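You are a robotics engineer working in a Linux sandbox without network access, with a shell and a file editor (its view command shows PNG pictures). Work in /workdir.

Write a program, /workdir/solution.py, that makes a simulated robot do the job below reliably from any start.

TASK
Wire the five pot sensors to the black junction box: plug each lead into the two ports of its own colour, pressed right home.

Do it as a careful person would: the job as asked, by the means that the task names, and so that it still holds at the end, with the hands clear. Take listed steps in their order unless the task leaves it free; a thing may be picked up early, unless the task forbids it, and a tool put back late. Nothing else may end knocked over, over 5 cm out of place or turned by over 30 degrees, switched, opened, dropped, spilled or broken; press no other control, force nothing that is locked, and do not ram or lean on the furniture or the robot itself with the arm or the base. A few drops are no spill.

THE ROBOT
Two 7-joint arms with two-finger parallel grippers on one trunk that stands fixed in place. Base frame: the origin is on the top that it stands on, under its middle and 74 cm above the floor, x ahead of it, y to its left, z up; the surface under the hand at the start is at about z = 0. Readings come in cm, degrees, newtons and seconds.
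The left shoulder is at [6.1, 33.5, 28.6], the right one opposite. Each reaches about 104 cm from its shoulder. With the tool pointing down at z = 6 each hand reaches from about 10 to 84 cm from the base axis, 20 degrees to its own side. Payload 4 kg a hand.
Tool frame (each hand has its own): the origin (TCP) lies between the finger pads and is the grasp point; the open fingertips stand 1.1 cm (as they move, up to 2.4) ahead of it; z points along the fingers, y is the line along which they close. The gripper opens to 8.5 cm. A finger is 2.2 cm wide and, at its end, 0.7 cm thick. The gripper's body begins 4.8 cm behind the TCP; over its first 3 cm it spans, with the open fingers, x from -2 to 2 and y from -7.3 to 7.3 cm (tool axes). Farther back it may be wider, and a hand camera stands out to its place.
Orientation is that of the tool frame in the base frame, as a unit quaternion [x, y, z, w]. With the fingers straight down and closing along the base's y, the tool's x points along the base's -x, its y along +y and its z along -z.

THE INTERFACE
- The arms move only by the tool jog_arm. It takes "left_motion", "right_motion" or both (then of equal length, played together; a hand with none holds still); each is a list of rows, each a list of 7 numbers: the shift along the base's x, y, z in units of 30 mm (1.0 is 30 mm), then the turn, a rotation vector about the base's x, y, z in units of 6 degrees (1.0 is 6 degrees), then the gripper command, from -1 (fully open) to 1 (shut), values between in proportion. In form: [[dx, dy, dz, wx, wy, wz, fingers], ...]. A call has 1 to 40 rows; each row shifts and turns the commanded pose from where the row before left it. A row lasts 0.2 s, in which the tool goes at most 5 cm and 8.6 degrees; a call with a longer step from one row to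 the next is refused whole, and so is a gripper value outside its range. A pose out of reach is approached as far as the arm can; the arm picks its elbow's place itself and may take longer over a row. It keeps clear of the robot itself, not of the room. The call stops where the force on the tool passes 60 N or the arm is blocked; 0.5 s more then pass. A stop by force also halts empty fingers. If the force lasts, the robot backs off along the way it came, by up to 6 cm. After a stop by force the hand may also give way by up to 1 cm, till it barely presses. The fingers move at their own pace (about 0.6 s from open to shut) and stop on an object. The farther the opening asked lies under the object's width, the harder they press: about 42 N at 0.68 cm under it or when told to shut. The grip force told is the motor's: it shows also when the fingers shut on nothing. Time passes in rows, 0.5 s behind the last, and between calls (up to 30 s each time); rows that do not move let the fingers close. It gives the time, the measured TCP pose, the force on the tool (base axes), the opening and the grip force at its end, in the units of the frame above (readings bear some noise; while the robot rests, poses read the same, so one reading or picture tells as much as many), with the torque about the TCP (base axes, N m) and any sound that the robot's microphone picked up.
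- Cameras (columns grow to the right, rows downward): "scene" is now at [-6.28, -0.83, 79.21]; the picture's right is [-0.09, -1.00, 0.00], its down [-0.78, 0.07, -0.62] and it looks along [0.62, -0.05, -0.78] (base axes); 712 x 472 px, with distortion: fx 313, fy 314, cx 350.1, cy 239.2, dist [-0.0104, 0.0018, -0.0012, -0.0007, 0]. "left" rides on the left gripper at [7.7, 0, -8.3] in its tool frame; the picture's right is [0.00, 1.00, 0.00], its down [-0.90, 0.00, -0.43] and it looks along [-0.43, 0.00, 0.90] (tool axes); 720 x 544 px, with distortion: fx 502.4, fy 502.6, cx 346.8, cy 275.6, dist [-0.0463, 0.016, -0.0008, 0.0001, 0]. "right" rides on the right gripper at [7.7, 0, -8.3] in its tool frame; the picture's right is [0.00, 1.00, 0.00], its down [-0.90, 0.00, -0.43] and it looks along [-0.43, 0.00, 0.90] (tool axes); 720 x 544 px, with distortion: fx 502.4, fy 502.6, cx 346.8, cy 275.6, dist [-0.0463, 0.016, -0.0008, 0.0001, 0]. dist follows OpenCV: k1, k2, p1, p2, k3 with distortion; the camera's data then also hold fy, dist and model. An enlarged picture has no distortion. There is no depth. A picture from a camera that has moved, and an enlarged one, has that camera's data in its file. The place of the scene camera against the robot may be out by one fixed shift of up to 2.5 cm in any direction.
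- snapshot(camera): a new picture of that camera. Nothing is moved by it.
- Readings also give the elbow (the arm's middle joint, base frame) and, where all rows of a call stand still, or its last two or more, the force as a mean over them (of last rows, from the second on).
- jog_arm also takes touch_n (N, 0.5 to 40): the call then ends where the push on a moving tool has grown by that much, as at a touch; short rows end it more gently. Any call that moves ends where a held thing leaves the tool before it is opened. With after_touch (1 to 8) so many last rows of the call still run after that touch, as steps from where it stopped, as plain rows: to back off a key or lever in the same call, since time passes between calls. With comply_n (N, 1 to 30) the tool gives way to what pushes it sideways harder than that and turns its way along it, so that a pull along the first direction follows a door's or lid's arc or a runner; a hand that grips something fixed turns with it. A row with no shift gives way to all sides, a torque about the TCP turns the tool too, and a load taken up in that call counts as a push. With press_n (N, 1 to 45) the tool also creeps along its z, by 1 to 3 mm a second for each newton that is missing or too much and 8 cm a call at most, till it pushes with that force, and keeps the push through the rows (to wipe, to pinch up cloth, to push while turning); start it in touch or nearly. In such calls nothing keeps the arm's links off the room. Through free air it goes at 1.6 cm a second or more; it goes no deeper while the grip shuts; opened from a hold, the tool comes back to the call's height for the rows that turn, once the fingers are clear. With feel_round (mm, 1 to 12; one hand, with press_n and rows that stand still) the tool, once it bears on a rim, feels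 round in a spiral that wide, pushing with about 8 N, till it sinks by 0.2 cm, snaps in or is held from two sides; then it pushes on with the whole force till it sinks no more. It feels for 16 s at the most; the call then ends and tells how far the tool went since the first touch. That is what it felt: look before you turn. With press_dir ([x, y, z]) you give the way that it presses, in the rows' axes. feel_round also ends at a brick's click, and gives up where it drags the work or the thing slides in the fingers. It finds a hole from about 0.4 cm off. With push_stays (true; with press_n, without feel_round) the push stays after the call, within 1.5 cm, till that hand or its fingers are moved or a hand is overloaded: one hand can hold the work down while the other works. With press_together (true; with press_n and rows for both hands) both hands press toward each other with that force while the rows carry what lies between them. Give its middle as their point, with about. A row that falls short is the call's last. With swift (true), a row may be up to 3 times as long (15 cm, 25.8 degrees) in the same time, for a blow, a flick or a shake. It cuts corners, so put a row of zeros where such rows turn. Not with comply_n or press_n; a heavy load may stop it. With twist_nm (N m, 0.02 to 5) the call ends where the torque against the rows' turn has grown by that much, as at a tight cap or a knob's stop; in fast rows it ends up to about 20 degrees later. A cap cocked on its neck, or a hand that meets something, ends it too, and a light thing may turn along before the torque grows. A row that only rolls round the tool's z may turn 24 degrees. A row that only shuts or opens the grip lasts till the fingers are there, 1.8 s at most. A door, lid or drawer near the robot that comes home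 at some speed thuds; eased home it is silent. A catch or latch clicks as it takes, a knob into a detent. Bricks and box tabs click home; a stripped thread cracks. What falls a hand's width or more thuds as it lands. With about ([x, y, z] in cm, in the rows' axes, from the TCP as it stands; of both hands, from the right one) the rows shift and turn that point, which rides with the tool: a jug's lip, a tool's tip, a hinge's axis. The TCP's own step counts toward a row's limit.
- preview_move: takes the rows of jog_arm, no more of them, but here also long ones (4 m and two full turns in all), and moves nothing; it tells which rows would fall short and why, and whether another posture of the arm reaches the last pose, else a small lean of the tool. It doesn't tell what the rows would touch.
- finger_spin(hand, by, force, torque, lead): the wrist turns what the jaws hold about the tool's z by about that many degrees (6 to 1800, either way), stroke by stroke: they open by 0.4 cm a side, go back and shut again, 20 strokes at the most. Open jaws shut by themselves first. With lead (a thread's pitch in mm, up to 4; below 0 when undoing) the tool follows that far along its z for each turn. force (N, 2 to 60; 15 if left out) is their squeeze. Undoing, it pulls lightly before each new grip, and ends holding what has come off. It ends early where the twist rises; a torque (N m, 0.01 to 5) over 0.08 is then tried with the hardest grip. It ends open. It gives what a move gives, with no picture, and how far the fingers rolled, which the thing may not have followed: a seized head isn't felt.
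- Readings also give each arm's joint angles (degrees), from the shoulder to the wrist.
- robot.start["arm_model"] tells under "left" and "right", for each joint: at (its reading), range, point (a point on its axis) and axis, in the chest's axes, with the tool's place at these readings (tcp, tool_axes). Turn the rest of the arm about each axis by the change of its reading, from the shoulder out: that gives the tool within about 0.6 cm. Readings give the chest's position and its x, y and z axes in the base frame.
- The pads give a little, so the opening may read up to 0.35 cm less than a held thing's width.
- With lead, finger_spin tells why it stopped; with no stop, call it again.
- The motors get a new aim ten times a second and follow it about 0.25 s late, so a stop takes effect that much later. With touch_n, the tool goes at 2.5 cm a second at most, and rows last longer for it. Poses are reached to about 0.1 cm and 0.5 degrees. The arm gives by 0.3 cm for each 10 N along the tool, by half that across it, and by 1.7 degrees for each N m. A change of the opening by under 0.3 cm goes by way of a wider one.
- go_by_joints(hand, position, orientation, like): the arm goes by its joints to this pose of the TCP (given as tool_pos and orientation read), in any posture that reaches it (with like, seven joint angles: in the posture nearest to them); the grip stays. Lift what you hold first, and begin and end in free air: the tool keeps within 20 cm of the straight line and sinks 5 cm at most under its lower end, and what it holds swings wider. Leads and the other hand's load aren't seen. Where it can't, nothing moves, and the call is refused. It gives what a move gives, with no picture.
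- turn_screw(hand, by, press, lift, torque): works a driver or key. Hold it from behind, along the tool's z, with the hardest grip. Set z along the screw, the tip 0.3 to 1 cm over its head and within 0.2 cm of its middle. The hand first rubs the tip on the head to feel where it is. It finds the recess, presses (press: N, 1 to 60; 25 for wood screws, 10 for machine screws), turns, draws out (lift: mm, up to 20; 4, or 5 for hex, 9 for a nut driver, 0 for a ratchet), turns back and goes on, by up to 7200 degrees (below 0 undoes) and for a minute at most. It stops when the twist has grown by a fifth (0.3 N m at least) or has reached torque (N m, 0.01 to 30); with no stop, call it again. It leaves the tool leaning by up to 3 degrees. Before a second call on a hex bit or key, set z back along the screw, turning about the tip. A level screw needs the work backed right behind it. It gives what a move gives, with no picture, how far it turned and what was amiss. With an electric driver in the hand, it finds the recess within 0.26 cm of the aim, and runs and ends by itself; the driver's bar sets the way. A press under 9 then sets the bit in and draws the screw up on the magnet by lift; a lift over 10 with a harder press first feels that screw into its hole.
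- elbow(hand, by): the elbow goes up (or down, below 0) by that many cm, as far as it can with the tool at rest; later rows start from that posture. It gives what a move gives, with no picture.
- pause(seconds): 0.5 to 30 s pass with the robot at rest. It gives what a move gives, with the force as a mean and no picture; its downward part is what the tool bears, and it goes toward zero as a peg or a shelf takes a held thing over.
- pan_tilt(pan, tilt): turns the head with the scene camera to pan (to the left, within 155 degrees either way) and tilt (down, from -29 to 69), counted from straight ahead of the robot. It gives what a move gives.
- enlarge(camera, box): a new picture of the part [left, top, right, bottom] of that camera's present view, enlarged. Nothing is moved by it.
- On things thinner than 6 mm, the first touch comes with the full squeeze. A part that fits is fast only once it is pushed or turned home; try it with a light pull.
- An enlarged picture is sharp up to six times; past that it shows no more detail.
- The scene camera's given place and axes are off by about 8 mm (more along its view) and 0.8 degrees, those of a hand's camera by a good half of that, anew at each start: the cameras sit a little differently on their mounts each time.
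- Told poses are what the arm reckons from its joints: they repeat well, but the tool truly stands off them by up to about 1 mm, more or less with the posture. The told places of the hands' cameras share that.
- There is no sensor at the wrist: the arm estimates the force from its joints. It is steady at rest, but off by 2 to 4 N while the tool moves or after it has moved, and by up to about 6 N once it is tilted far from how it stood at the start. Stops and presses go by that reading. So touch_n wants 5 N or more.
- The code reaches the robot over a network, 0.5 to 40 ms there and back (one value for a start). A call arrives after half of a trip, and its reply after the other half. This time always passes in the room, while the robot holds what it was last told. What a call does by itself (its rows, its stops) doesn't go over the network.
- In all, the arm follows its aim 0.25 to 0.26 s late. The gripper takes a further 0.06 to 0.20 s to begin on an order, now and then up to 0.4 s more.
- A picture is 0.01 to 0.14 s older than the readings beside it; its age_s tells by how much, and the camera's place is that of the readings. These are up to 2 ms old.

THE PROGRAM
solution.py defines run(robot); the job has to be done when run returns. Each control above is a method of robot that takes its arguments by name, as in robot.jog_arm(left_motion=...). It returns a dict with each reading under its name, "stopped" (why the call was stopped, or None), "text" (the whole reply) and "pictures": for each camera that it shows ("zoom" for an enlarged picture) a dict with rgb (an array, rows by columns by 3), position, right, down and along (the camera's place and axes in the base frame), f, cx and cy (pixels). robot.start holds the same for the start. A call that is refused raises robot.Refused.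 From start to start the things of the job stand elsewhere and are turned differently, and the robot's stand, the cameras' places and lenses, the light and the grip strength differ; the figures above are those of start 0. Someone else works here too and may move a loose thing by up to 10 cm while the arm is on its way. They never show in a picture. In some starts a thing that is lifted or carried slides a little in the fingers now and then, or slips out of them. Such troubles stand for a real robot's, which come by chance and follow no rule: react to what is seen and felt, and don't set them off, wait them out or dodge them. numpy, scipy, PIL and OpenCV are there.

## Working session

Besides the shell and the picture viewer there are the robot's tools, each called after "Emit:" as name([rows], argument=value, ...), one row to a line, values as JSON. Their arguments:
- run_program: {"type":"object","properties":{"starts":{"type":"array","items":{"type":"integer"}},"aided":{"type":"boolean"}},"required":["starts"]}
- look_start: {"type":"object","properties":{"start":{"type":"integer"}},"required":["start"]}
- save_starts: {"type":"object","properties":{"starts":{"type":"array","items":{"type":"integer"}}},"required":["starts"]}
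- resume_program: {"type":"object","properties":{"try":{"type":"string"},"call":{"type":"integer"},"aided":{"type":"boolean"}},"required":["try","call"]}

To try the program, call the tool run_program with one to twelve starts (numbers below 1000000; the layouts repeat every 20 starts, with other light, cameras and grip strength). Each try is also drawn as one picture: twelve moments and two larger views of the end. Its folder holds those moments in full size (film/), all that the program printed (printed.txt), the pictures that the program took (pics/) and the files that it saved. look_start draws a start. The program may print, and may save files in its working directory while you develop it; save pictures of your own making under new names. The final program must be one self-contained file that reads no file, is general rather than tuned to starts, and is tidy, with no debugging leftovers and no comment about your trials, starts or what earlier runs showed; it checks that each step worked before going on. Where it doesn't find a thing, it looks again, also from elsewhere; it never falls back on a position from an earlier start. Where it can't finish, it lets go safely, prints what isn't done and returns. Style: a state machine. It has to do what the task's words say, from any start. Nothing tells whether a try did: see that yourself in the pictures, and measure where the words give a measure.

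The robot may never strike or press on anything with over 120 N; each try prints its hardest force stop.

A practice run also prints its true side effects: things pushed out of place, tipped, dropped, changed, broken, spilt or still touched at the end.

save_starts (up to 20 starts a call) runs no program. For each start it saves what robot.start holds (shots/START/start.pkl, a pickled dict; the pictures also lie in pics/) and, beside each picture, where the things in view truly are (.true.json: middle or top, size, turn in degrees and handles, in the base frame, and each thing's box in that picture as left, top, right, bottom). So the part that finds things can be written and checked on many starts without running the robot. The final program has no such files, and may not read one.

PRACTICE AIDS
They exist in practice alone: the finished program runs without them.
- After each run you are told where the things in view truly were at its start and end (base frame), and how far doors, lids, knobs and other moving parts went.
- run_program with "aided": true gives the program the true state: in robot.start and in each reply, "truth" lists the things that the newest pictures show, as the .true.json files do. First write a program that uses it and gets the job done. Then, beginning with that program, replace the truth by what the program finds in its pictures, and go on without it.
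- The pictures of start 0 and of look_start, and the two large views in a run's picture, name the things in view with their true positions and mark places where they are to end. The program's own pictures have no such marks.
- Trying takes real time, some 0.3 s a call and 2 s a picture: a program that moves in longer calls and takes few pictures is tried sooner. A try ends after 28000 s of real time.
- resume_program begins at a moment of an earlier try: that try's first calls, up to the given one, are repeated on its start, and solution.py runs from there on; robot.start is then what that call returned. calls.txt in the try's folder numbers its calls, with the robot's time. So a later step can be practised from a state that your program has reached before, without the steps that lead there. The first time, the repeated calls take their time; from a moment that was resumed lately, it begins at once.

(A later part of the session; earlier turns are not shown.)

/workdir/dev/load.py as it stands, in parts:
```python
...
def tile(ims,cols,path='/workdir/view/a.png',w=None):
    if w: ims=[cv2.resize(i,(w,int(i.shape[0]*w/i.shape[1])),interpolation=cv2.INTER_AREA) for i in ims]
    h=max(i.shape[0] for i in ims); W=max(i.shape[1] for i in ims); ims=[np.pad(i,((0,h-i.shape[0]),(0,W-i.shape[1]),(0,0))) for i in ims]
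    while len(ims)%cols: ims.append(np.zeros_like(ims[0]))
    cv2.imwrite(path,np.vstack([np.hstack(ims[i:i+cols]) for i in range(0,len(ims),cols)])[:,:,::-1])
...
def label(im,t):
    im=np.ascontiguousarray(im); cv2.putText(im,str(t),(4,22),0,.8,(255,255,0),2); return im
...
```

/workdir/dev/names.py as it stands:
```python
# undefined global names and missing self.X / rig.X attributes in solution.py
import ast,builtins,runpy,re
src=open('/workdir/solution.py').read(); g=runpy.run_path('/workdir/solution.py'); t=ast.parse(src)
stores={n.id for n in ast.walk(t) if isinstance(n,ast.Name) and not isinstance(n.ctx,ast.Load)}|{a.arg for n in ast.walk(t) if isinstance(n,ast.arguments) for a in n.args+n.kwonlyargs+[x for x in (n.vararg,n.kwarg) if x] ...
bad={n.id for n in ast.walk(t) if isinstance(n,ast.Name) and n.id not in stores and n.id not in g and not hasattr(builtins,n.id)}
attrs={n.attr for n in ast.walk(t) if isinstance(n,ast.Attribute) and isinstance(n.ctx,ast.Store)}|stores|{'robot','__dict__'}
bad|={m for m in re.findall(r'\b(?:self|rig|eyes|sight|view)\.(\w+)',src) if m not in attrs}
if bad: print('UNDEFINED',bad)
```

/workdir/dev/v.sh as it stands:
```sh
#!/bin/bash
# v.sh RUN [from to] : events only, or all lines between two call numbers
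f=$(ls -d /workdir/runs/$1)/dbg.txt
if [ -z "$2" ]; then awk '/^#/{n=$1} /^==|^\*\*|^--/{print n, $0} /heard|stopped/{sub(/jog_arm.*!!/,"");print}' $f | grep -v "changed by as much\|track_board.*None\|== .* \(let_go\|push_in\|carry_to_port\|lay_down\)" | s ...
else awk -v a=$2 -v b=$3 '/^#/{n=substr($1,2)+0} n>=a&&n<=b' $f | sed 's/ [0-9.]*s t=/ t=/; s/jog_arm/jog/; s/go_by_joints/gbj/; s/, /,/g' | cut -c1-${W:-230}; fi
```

View /workdir/view/a.png

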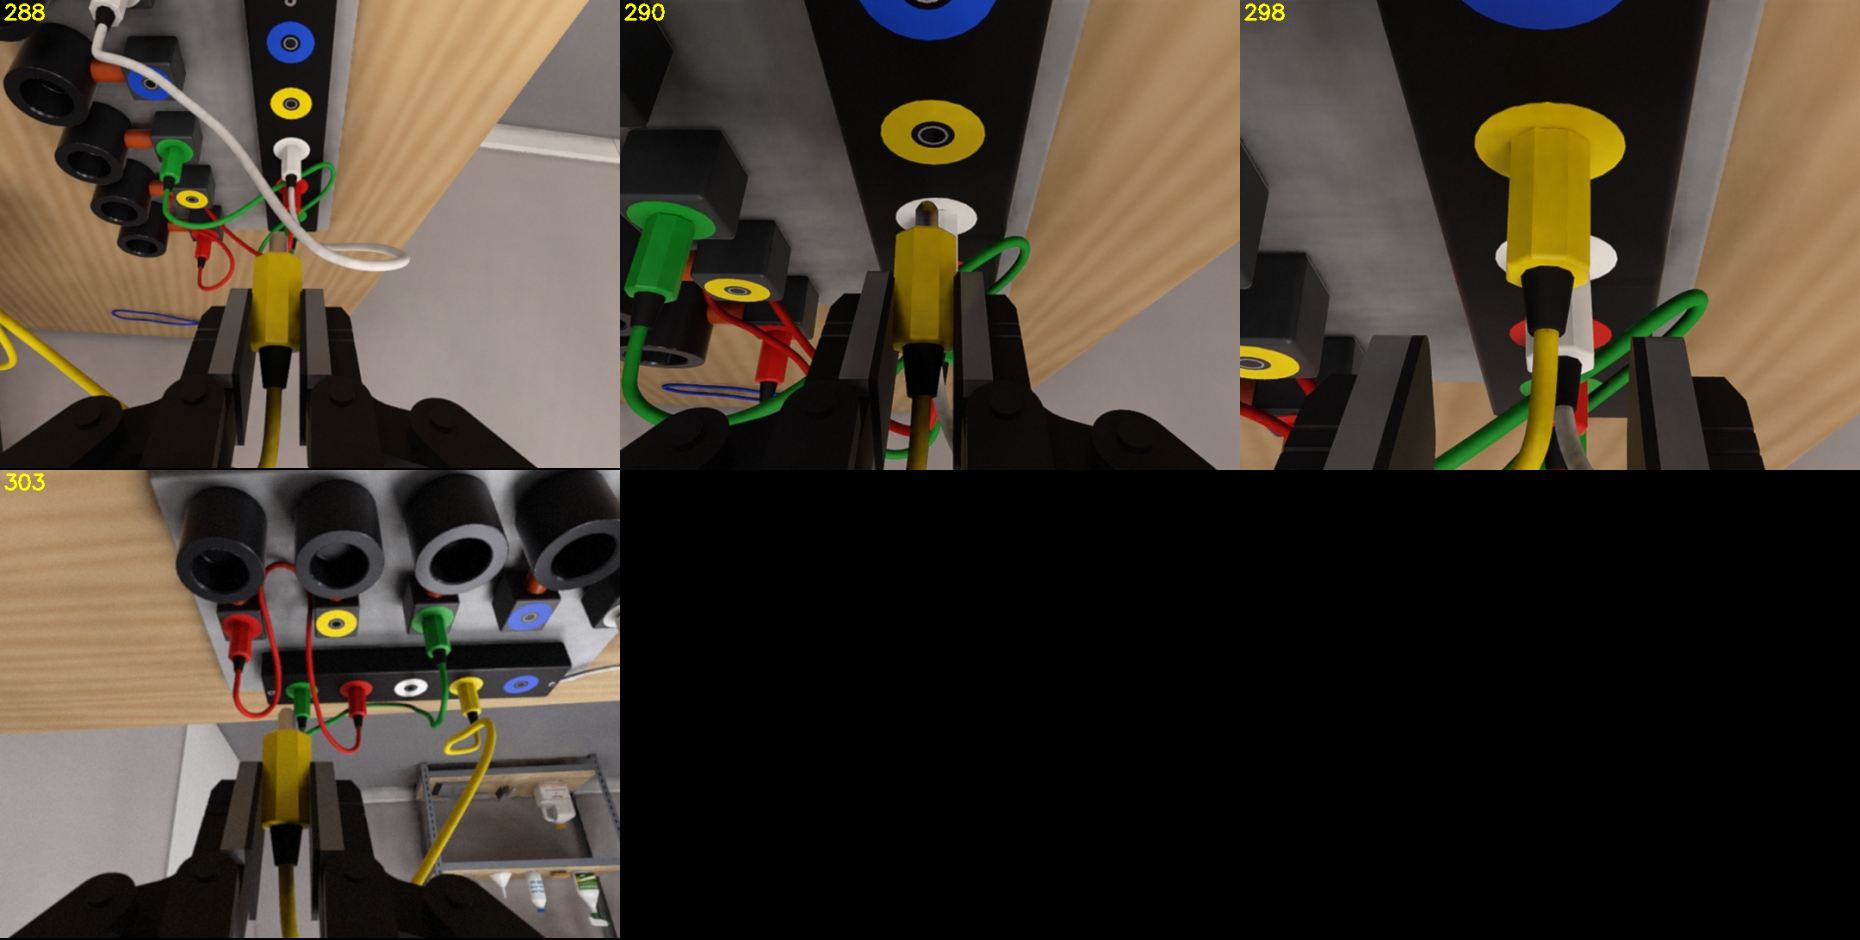

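```bash
cd /workdir/dev; cat film.py; cat film2.py
```

```text
# python dev/film.py RUN FROM TO CHUNK [cams] -> solution.py replays calls FROM+1..TO with pictures (use with resume_program call=FROM)
import sys,pickle,glob
d=glob.glob(f'/workdir/runs/{sys.argv[1]}')[0]; a,b,ch=map(int,sys.argv[2:5]); cams=sys.argv[5:] or ['scene']
start,L=pickle.load(open(d+'/log.pkl','rb'))
calls=[(n,c,k) for n,(c,k,r) in enumerate(L,1) if a<n<=b and c in('jog_arm','go_by_joints')]
src=''.join(open(f).read() for f in sorted(glob.glob('/workdir/src/[a-d]*.py')))
open('/workdir/solution.py','w').write(src+f'''
CALLS={calls!r}
def run(robot):
    sc=View(robot.snapshot(camera='scene')['pictures']['scene'],'scene',np.zeros(6)); i=[0]
    def shoot(tag,r):
        print(tag,r['left_tool_pos'],r['right_tool_pos'],r['left_wrist_force'],r['right_wrist_force'],r['stopped'])
        for cam in {cams!r}:
            if cam=='scene':
                px=sc.project(np.array([np.array(r[h+'_tool_pos'])+[0,0,z] for h in HANDS for z in (-4,16)]))
                mid=(px.max(0)+px.min(0))/2; half=min(max(((px.max(0)-px.min(0))/2+25)/sc.size),0.49)*sc.size
                mid=np.clip(mid,half+1,sc.size-half-1)
                p=robot.enlarge(camera='scene',box=[int(v) for v in (*(mid-half),*(mid+half))])['pictures']['zoom']
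            else: p=robot.snapshot(camera=cam)['pictures'][cam]
            cv2.imwrite(f'f{{i[0]:02d}}_{{tag}}_{{cam}}.png',p['rgb'][:,:,::-1])
        i[0]+=1
    for n,c,k in CALLS:
        if c=='jog_arm':
            N=len(k.get('left_motion') or k['right_motion'])
            for f in range(0,N,{ch}):
                r=robot.jog_arm(**{{a:(v[f:f+{ch}] if a.endswith('motion') else v) for a,v in k.items()}}); shoot(f'{{n}}.{{f}}',r)
                if r['stopped']: return
        else: shoot(n,robot.go_by_joints(**k))
''')
# python dev/film2.py RUN FROM TO CHUNK watcher x y z az : replay with the other hand's camera watching the point
import sys
exec(open('/workdir/dev/load.py').read())
run,a,b,ch,w=sys.argv[1],*map(int,sys.argv[2:5]),sys.argv[5]; pt=np.array(list(map(float,sys.argv[6:9]))); az=float(sys.argv[9])
J,L,at=replay(run); at(a)
pose=J.eyes.aimed(w,slant(az,32),pt,36); route=J.rig.route(w,pose,8,SWIVELS,None); print(pose[0],len(route))
pre=[dict(hand=w,position=[float(v) for v in p[0]],orientation=[float(v) for v in Rotation.from_matrix(p[1]).as_quat()],like=[float(v) for v in np.degrees(q)]) for q in route for p in [J.rig.arm[w].chain(q)]]
calls=[(n,c,k) for n,c,k,r in L if a<n<=b and c in('jog_arm','go_by_joints') and w+'_motion' not in k and k.get('hand')!=w]
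open('/workdir/solution.py','w').write(f'''import cv2
CALLS={calls!r}
def run(robot):
    for k in {pre!r}: robot.go_by_joints(**k)
    i=[0]
    def shoot(tag,r):
        print(tag,r['{OTHER[w]}_tool_pos'],r['{OTHER[w]}_wrist_force'],r['stopped'])
        for cam in ('left','right'): cv2.imwrite(f'f{{i[0]:02d}}_{{tag}}_{{cam}}.png',robot.snapshot(camera=cam)['pictures'][cam]['rgb'][:,:,::-1])
        i[0]+=1
    for n,c,k in CALLS:
        if c=='jog_arm' and len(k)==1:
            N=len(k.get('left_motion') or k['right_motion'])
            for f in range(0,N,{ch}):
                r=robot.jog_arm(**{{a:v[f:f+{ch}] for a,v in k.items()}}); shoot(f'{{n}}.{{f}}',r)
        else: shoot(n,getattr(robot,c)(**k))
''')
```

```bash
cd /workdir/dev; python film2.py 021_start170 288 299 2 right 57 20 14 20; ../dev/v.sh 021_start170 286 291 | cut -c1-150
```

```text
[41.17 14.2  33.86] 1
#286 jog t=559.2 L[46.02,28.6,31.93] F[-0.3,-2.3,-0.2] w1.4/38.9 J[36,15,40,90,-10,79,-35] R[25.56,11.48,16.03] F[1.5,-0.4,-0.4] w1.43/38.4 J[38,37,-5
== yellow carry_to_port held={'left': 'Plug([0.65 0.   1.85],[ 0.57 -0.    0.82])','right': 'Plug([0.62 0.   1.9 ],[ 0.57 -0.    0.82])'}
#287 jog t=561.9 L[56.08,26.33,23.12] F[-2.3,-1.0,1.9] w1.4/38.9 J[12,35,40,91,-56,82,-54] R[35.58,4.72,17.79] F[0.5,-1.2,-0.2] w1.43/39.1 J[19,42,-56
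#288 snapshot 2.7s
-- track_board[] -> False TRUTH [56.1,25.8,21.2]t1 [35.0,4.5,15.8]t37
#289 jog t=564.7 L[57.36,17.23,9.95] F[-0.2,-1.2,0.4] w1.4/38.4 J[18,46,34,98,-69,66,-47]
== yellow push_in held={'left': 'Plug([0.65 0.   1.85],[ 0.57 -0.    0.82])','right': 'Plug([0.62 0.   1.9 ],[ 0.57 -0.    0.82])'}
#290 enlarge 2.1s
-- line_up['left'] -> [0.06,[0.04 0.17 0.  ]] TRUTH [57.4,16.7,8.1]t1 [35.0,4.6,15.8]t37
#291 jog t=565.9 L[58.48,17.56,8.82] F[-2.4,-3.6,0.2] w1.4/38.7 J[18,48,33,96,-70,66,-46]
```

Emit:
resume_program(try="021_start170", call=288)

```text
start 170: the program ran to its end; ended at 595 s after 58 calls; force stops 0; side effects: yellow lead box is still touched; picture: runs/022_start170/film.png
truly, at the start (base frame, cm): red lead middle [71.3, 51.9, 0.3]; red plug middle [62.7, 44.9, 0.7], turned 121.0 degrees; red plug middle [60.8, 48.4, 0.7], turned 121.0 degrees; yellow lead middle [62.6, -38.6, 0.5]; yellow plug middle [51.7, -36.9, 0.7], turned 73.0 degrees; yellow plug middle [52.6, -34.1, 0.7], turned 68.0 degrees; green lead middle [27.9, -40.3, 0.3]; green plug middle [26.9, -29.2, 0.7], turned -3.0 degrees; green plug middle [30.8, -29.6, 0.7], turned -3.0 degrees; blue lead middle [66.3, -37.6, 0.4]; blue plug middle [59.2, -46.3, 0.7], turned 42.0 degrees; blue plug middle [56.8, -43.2, 0.7], turned 41.0 degrees; white lead middle [50.6, 63.6, 0.3]; white plug middle [40.2, 59.7, 0.7], turned 102.0 degrees; white plug middle [39.5, 63.6, 0.7], turned 102.0 degrees; sensor bar middle [51.2, 11.3, 2.7], turned 98.0 degrees
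truly, at the end (base frame, cm): red lead middle [54.6, 2.5, 6.3]; red plug middle [61.5, 7.0, 5.1], turned -57.0 degrees; red plug middle [52.4, -0.9, 5.3], turned -30.0 degrees; yellow lead middle [52.0, 15.5, 22.1]; yellow plug middle [61.8, 16.2, 5.1], turned -96.0 degrees; yellow plug middle [41.7, 14.4, 31.9], turned 16.0 degrees; green lead middle [60.0, 8.2, 7.4]; green plug middle [61.3, 2.4, 5.1], turned -94.0 degrees; green plug middle [52.8, 11.9, 5.3], turned -16.0 degrees; blue lead middle [41.3, -40.1, 0.4]; blue plug middle [52.3, -40.5, 0.7], turned 82.0 degrees; blue plug middle [51.4, -42.2, 0.8], turned 159.0 degrees; white lead middle [62.3, 22.1, 10.0]; white plug middle [53.3, 24.7, 5.6], turned -2.0 degrees; white plug middle [57.8, 14.6, 2.9], turned -59.0 degrees; sensor bar middle [54.6, 11.9, 2.7], turned 88.0 degrees
289.0 [56.37, 24.72, 20.7] [-1.3, -2.7, 0.4] None
289.2 [56.77, 21.87, 16.5] [-0.8, -1.9, 0.6] None
289.4 [57.22, 18.84, 12.32] [0.5, -1.5, 1.0] None
289.6 [57.4, 17.22, 10.0] [-1.5, -2.9, 0.0] None
291.0 [58.13, 17.49, 9.18] [-2.0, -2.8, 0.9] None
291.2 [58.49, 17.61, 8.86] [-1.5, -2.2, 0.9] None
292 [58.47, 17.6, 7.96] [-1.4, -1.0, 0.0] stopped in row 8 (left hand): the force on the tool changed by as much as was asked; the commanded pose now lies on the row's line, as far along as the tool got
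293 [57.44, 17.39, 8.05] [-0.3, -1.3, -0.1] None
294.0 [57.56, 17.51, 8.03] [-0.9, -2.3, 0.4] None
295 [57.43, 17.43, 7.0] [-2.5, -1.6, 1.9] stopped in row 3 (left hand): it sank and bears again, or is held from two sides; the commanded pose is now the measured one
296.0 [57.43, 17.43, 6.99] [-2.0, -1.7, 1.7] None
297.0 [57.3, 18.95, 8.99] [-2.4, -1.8, 0.9] None
297.2 [56.97, 20.21, 10.92] [-3.2, -5.5, -1.2] None
299.0 [56.7, 19.93, 11.97] [-3.3, -6.0, -4.2] None
299.2 [55.62, 19.02, 14.08] [-7.6, -4.0, -11.0] None
299.4 [54.84, 18.23, 16.36] [-4.5, -4.4, -22.2] None
299.6 [54.61, 17.32, 21.53] [-0.8, -0.9, 0.1] None
299.8 [53.71, 16.2, 25.51] [-1.4, -0.5, -1.0] None
299.10 [53.34, 15.78, 27.01] [-0.8, -1.3, -0.3] None
```

```bash
cd /workdir/dev; python - <<'E'
from load import *
fs=sorted(glob.glob('/workdir/runs/022_start170/f*_right.png')); 
pick=[0,1,2,3,9,12,13,14,15]
tile([label(cv2.imread(fs[i])[:400,110:610,::-1].copy(),os.path.basename(fs[i])[4:-10]) for i in pick],3)
E
```

```text
(no output)
```

View /workdir/view/a.png

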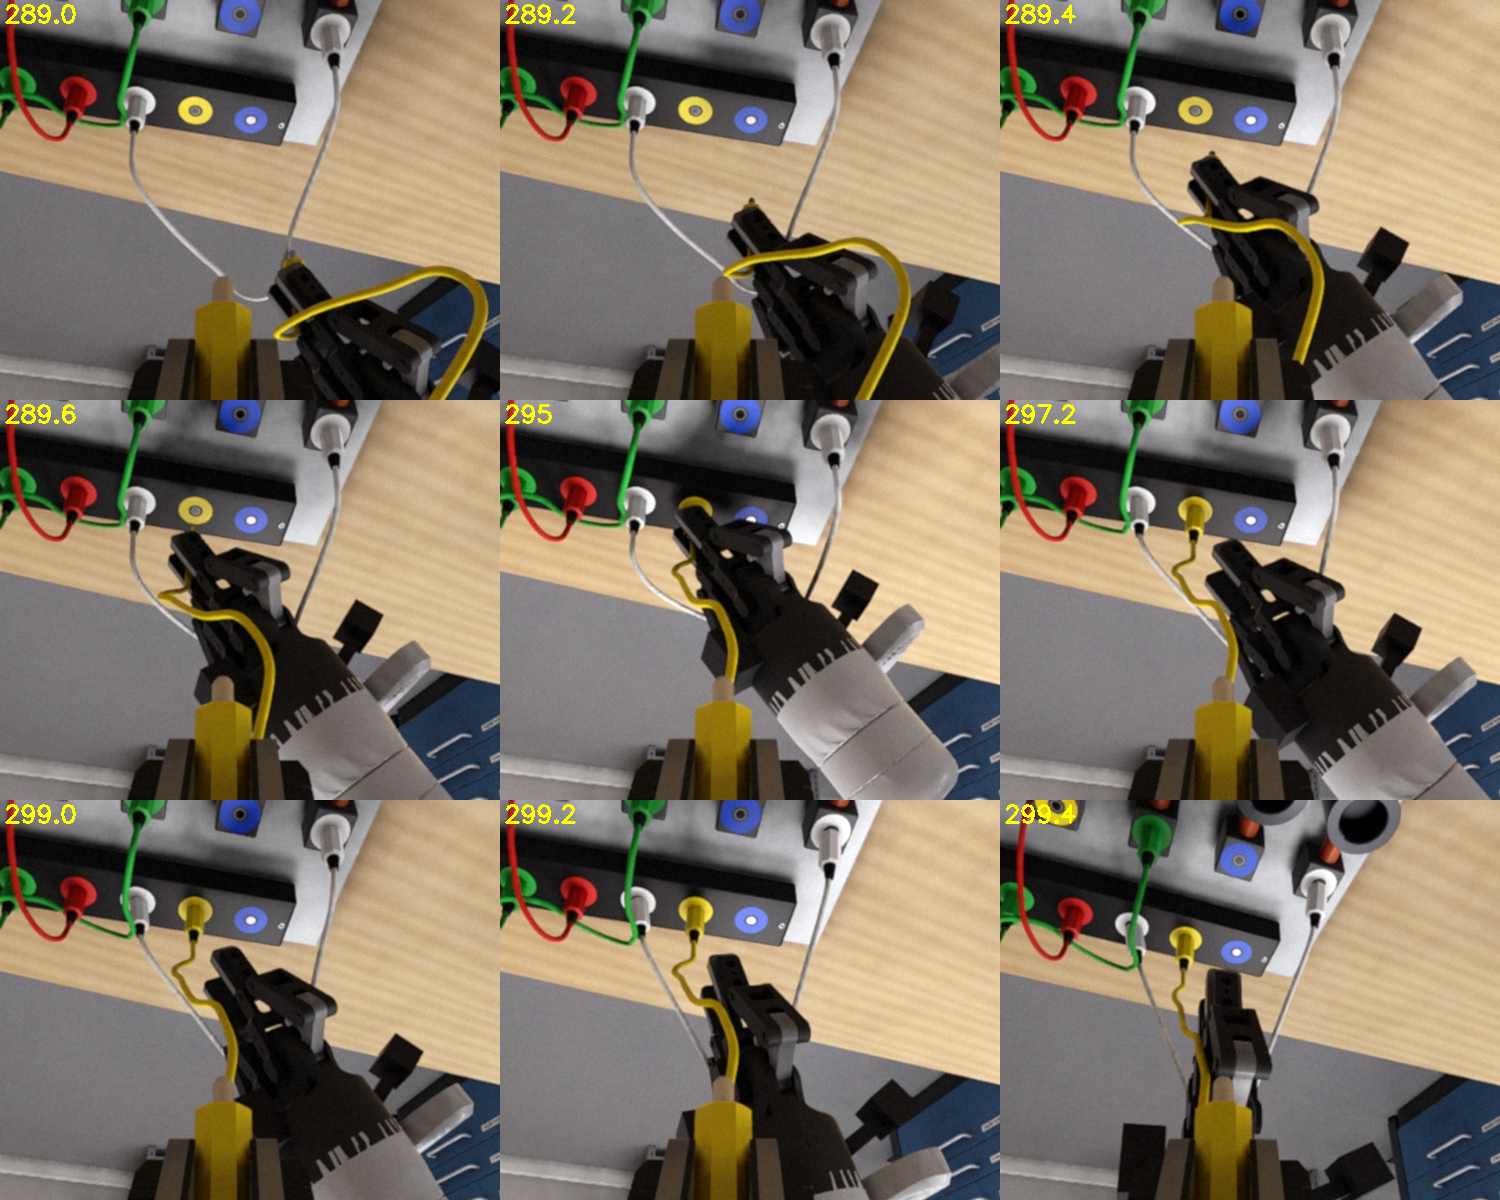

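```bash
cd /workdir; cat build.sh; wc -l src/*.py
```

```text
#!/bin/bash
cd /workdir
if [ "$1" = final ]; then cat src/*.py > solution.py; else cat src/*.py dev/dbg.py dev/wrap.py > solution.py; [ -n "$1" ] && sed -i "s/^LIMIT=None/LIMIT=$1/" solution.py; fi
mkdir -p /tmp/smoke; cd /tmp/smoke; python -c "import runpy;runpy.run_path('/workdir/solution.py')['run']" && python /workdir/dev/names.py
   74 src/a_base.py
   72 src/b_kin.py
   85 src/c_rig.py
   75 src/d_view.py
   84 src/e_board.py
  235 src/e_plug.py
  151 src/f_plan.py
   91 src/g_eyes.py
  725 src/h_job.py
 1592 total
```

```bash
cd /workdir; cat src/a_base.py src/b_kin.py src/c_rig.py
```

```text
from collections import Counter
from itertools import product
from typing import NamedTuple

import cv2
import numpy as np
from scipy import ndimage
from scipy.optimize import least_squares, linear_sum_assignment
from scipy.spatial.transform import Rotation

HANDS = ("left", "right")
OTHER = {"left": "right", "right": "left"}
SIDE = {"left": 1, "right": -1}
UP = np.array([0.0, 0.0, 1.0])


# --------------------------------------------------------------------------- geometry

def unit(v):
    v = np.asarray(v, float)
    return v / np.linalg.norm(v, axis=-1, keepdims=True)


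def capped(v, length):
    return v * min(1.0, length / max(np.linalg.norm(v), 1e-9))


def turn(rotvec):
    return cv2.Rodrigues(np.asarray(rotvec, float))[0]


def rotvec(matrix):
    return Rotation.from_matrix(matrix).as_rotvec()


def heading(degrees):
    a = np.radians(degrees)
    return np.array([np.cos(a), np.sin(a), 0.0])


def bearing(v):
    return float(np.degrees(np.arctan2(v[1], v[0])))


def wrapped(degrees):
    return (degrees + 180.0) % 360.0 - 180.0


def angle_between(a, b):
    return float(np.degrees(np.arccos(np.clip(unit(a) @ unit(b), -1, 1))))


def turned_onto(a, b):
    """The least turn that takes the direction a to b."""
    return turn(np.cross(a, b) / np.sinc(angle_between(a, b) / 180))


def slant(azimuth, tilt):
    """Tool axes: fingers `tilt` degrees off the vertical toward `azimuth`, camera underneath."""
    h, t = heading(azimuth), np.radians(tilt)
    z = h * np.sin(t) - UP * np.cos(t)
    x = -h * np.cos(t) - UP * np.sin(t)
    return np.column_stack([x, np.cross(z, x), z])


def blend(a, b, s):
    """The pose a share s of the way from pose a to pose b; a pose is (position, axes)."""
    return a[0] + s * (b[0] - a[0]), turn(s * rotvec(b[1] @ a[1].T)) @ a[1]


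def crossing(starts, ends):
    """The point nearest to the lines through these pairs of points."""
    across = [np.eye(3) - np.outer(d, d) for d in unit(np.subtract(ends, starts))]
    return np.linalg.solve(sum(across), sum(a @ start for a, start in zip(across, starts)))


# --------------------------------------------------------------------------- arm model

class Kinematics:
    """One arm's joints: where they put the tool, and which postures reach a pose."""

    def __init__(self, start, hand):
        model = start["arm_model"][hand]
        chest = np.array(start["chest position"])
        self.zero = np.radians(model["at"])
        self.low, self.high = np.radians(model["range"]).T
        self.points = np.array(model["point"]) + chest
        self.axes = unit(model["axis"])
        self.tcp = np.array(model["tcp"]) + chest
        self.tool = Rotation.from_matrix(np.array(model["tool_axes"]).T).as_matrix()

    def chain(self, q):
        """Tool position, tool axes, joint points and joint axes at the angles q."""
        R, t, points, axes = np.eye(3), np.zeros(3), [], []
        for point, axis, angle in zip(self.points, self.axes, q - self.zero):
            points.append(R @ point + t)
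            axes.append(R @ axis)
            R = R @ turn(axis * angle)
            t = points[-1] - R @ point
        return R @ self.tcp + t, R @ self.tool, np.array(points), np.array(axes)

    def _error(self, q, pose):
        p, R, points, axes = self.chain(q)
        error = np.r_[(pose[0] - p) / 100, cv2.Rodrigues(pose[1] @ R.T)[0].ravel()]
        return error, np.vstack([np.cross(axes, p - points).T / 100, axes.T]), points, axes

    def step_to(self, q, pose):
        """The posture after the least joint motion to a nearby pose, as jog_arm moves."""
        for _ in range(6):
            error, J, _, _ = self._error(q, pose)
            if np.linalg.norm(error) < 1e-3:
                return q
            q = q + J.T @ np.linalg.solve(J @ J.T + 1e-5 * np.eye(6), error)
        return None

    def margin(self, q):
        """Degrees left to the nearest joint limit."""
        return float(np.degrees(np.minimum(q - self.low, self.high - q).min()))

    def posture(self, pose, swivel=0.0):
        """Joint angles for a pose with the elbow up, or swung to the left by `swivel` degrees."""
        shoulder = self.points[1]
        upper, fore = np.linalg.norm(self.points[3] - shoulder), np.linalg.norm(self.points[5] - self.points[3])
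        wrist = pose[0] - pose[1][:, 2] * np.linalg.norm(self.tcp - self.points[5])
        span = np.linalg.norm(wrist - shoulder)
        if not abs(upper - fore) + 5 < span < upper + fore - 0.5:
            return None
        line = (wrist - shoulder) / span
        along = (upper ** 2 - fore ** 2 + span ** 2) / (2 * span)
        out = turn(-line * np.radians(swivel)) @ unit(UP - line * line[2])
        elbow = shoulder + along * line + np.sqrt(upper ** 2 - along ** 2) * out
        side = np.cross(line, out)
        q = np.radians([0.0, 30.0, 0.0, 90.0, 0.0, 60.0, 0.0])
        q[0] = np.radians(bearing(line)) * np.sign(self.axes[0][2])
        _, R, _, axes = self.chain(q)
        q[6] += rotvec(pose[1] @ R.T) @ axes[6]
        for _ in range(60):
            error, J, points, axes = self._error(q, pose)
            error = np.r_[error, side @ (elbow - points[3]) / 100]
            if np.linalg.norm(error) < 1e-4:
                q = (q + np.pi) % (2 * np.pi) - np.pi
                return q if self.margin(q) > 0 else None
            J = np.vstack([J, np.r_[np.cross(axes[:3], points[3] - points[:3]) @ side / 100, np.zeros(4)]])
            dq = np.linalg.solve(J.T @ J + 1e-5 * np.eye(7), J.T @ error)
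            q = q + dq * min(1.0, 0.4 / np.abs(dq).max())
        return None


# --------------------------------------------------------------------------- moving

def grip_for(width):
    return float(np.clip(1 - 2 * width / 8.5, -1, 1))


class Rig:
    """The robot with its latest readings."""

    def __init__(self, robot):
        self.robot = robot
        self.reading = robot.start
        self.arm = {h: Kinematics(robot.start, h) for h in HANDS}
        self.grip = {h: 1.0 if robot.start[h + "_finger_force"] > 5 else grip_for(self.width(h)) for h in HANDS}

    def call(self, control, **arguments):
        reply = getattr(self.robot, control)(**arguments)
        if "left_tool_pos" in reply:
            self.reading = reply
        return reply

    def pose(self, hand):
        return (np.array(self.reading[hand + "_tool_pos"], float),
                Rotation.from_quat(self.reading[hand + "_orientation"]).as_matrix())

    def joints(self, hand):
        return np.radians(self.reading[hand + "_joint angles"])

    def width(self, hand):
        return self.reading[hand + "_width"]

    def force(self, hand):
        return np.array(self.reading[hand + "_wrist_force"], float)

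    def _sampled(self, ways, speed, spin):
        """Each hand's way through its poses, cut into rows of equal number that start and end gently."""
        legs = {}
        for hand, poses in ways.items():
            poses = [self.pose(hand)] + list(poses)
            lengths = [max(np.linalg.norm(b[0] - a[0]) / speed,
                           np.degrees(np.linalg.norm(rotvec(b[1] @ a[1].T))) / spin, 1e-6)
                       for a, b in zip(poses, poses[1:])]
            legs[hand] = poses, lengths
        count = max(len(lengths) for _, lengths in legs.values())
        seconds = np.max([np.pad(lengths, (0, count - len(lengths))) for _, lengths in legs.values()], axis=0)
        marks = np.r_[0, np.cumsum(seconds)]
        rows = int(np.ceil(marks[-1] / 0.2 * 1.3))
        pace = np.minimum(1, np.minimum(np.arange(rows) + 0.5, rows - 0.5 - np.arange(rows)) / max(0.22 * rows, 0.5))
        places = np.interp(np.cumsum(pace) / pace.sum() * marks[-1], marks, np.arange(count + 1))
        sampled = {}
        for hand, (poses, _) in legs.items():
            poses = poses + [poses[-1]] * (count + 2 - len(poses))
            sampled[hand] = [poses[0]] + [blend(poses[int(s)], poses[int(s) + 1], s % 1) for s in places]
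        return sampled

    def move(self, ways, speed=22.0, spin=40.0, **options):
        """Take each hand through its poses; returns why it was stopped, or None."""
        rows = {}
        for hand, poses in self._sampled(ways, speed, spin).items():
            rows[hand] = [[*map(float, (b[0] - a[0]) / 3), *map(float, np.degrees(rotvec(b[1] @ a[1].T)) / 6),
                           self.grip[hand]] for a, b in zip(poses, poses[1:])]
        for first in range(0, len(next(iter(rows.values()))), 40):
            reply = self.call("jog_arm", **{h + "_motion": r[first:first + 40] for h, r in rows.items()}, **options)
            if reply["stopped"]:
                return reply["stopped"]
        return None

    def stay(self, hand, rows=1, **options):
        return self.call("jog_arm", **{hand + "_motion": [[0.0] * 6 + [self.grip[hand]]] * rows}, **options)

    def set_fingers(self, hand, width):
        if self.grip[hand] != grip_for(width):
            self.grip[hand] = grip_for(width)
            self.stay(hand)

    def set_both_fingers(self, width):
        self.grip = {hand: grip_for(width) for hand in HANDS}
        self.call("jog_arm", **{hand + "_motion": [[0.0] * 6 + [self.grip[hand]]] for hand in HANDS})

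    def go_by_joints(self, hand, pose, q):
        return self.call("go_by_joints", hand=hand, position=[float(v) for v in pose[0]],
                         orientation=[float(v) for v in Rotation.from_matrix(pose[1]).as_quat()],
                         like=[float(v) for v in np.degrees(q)])["stopped"]
```

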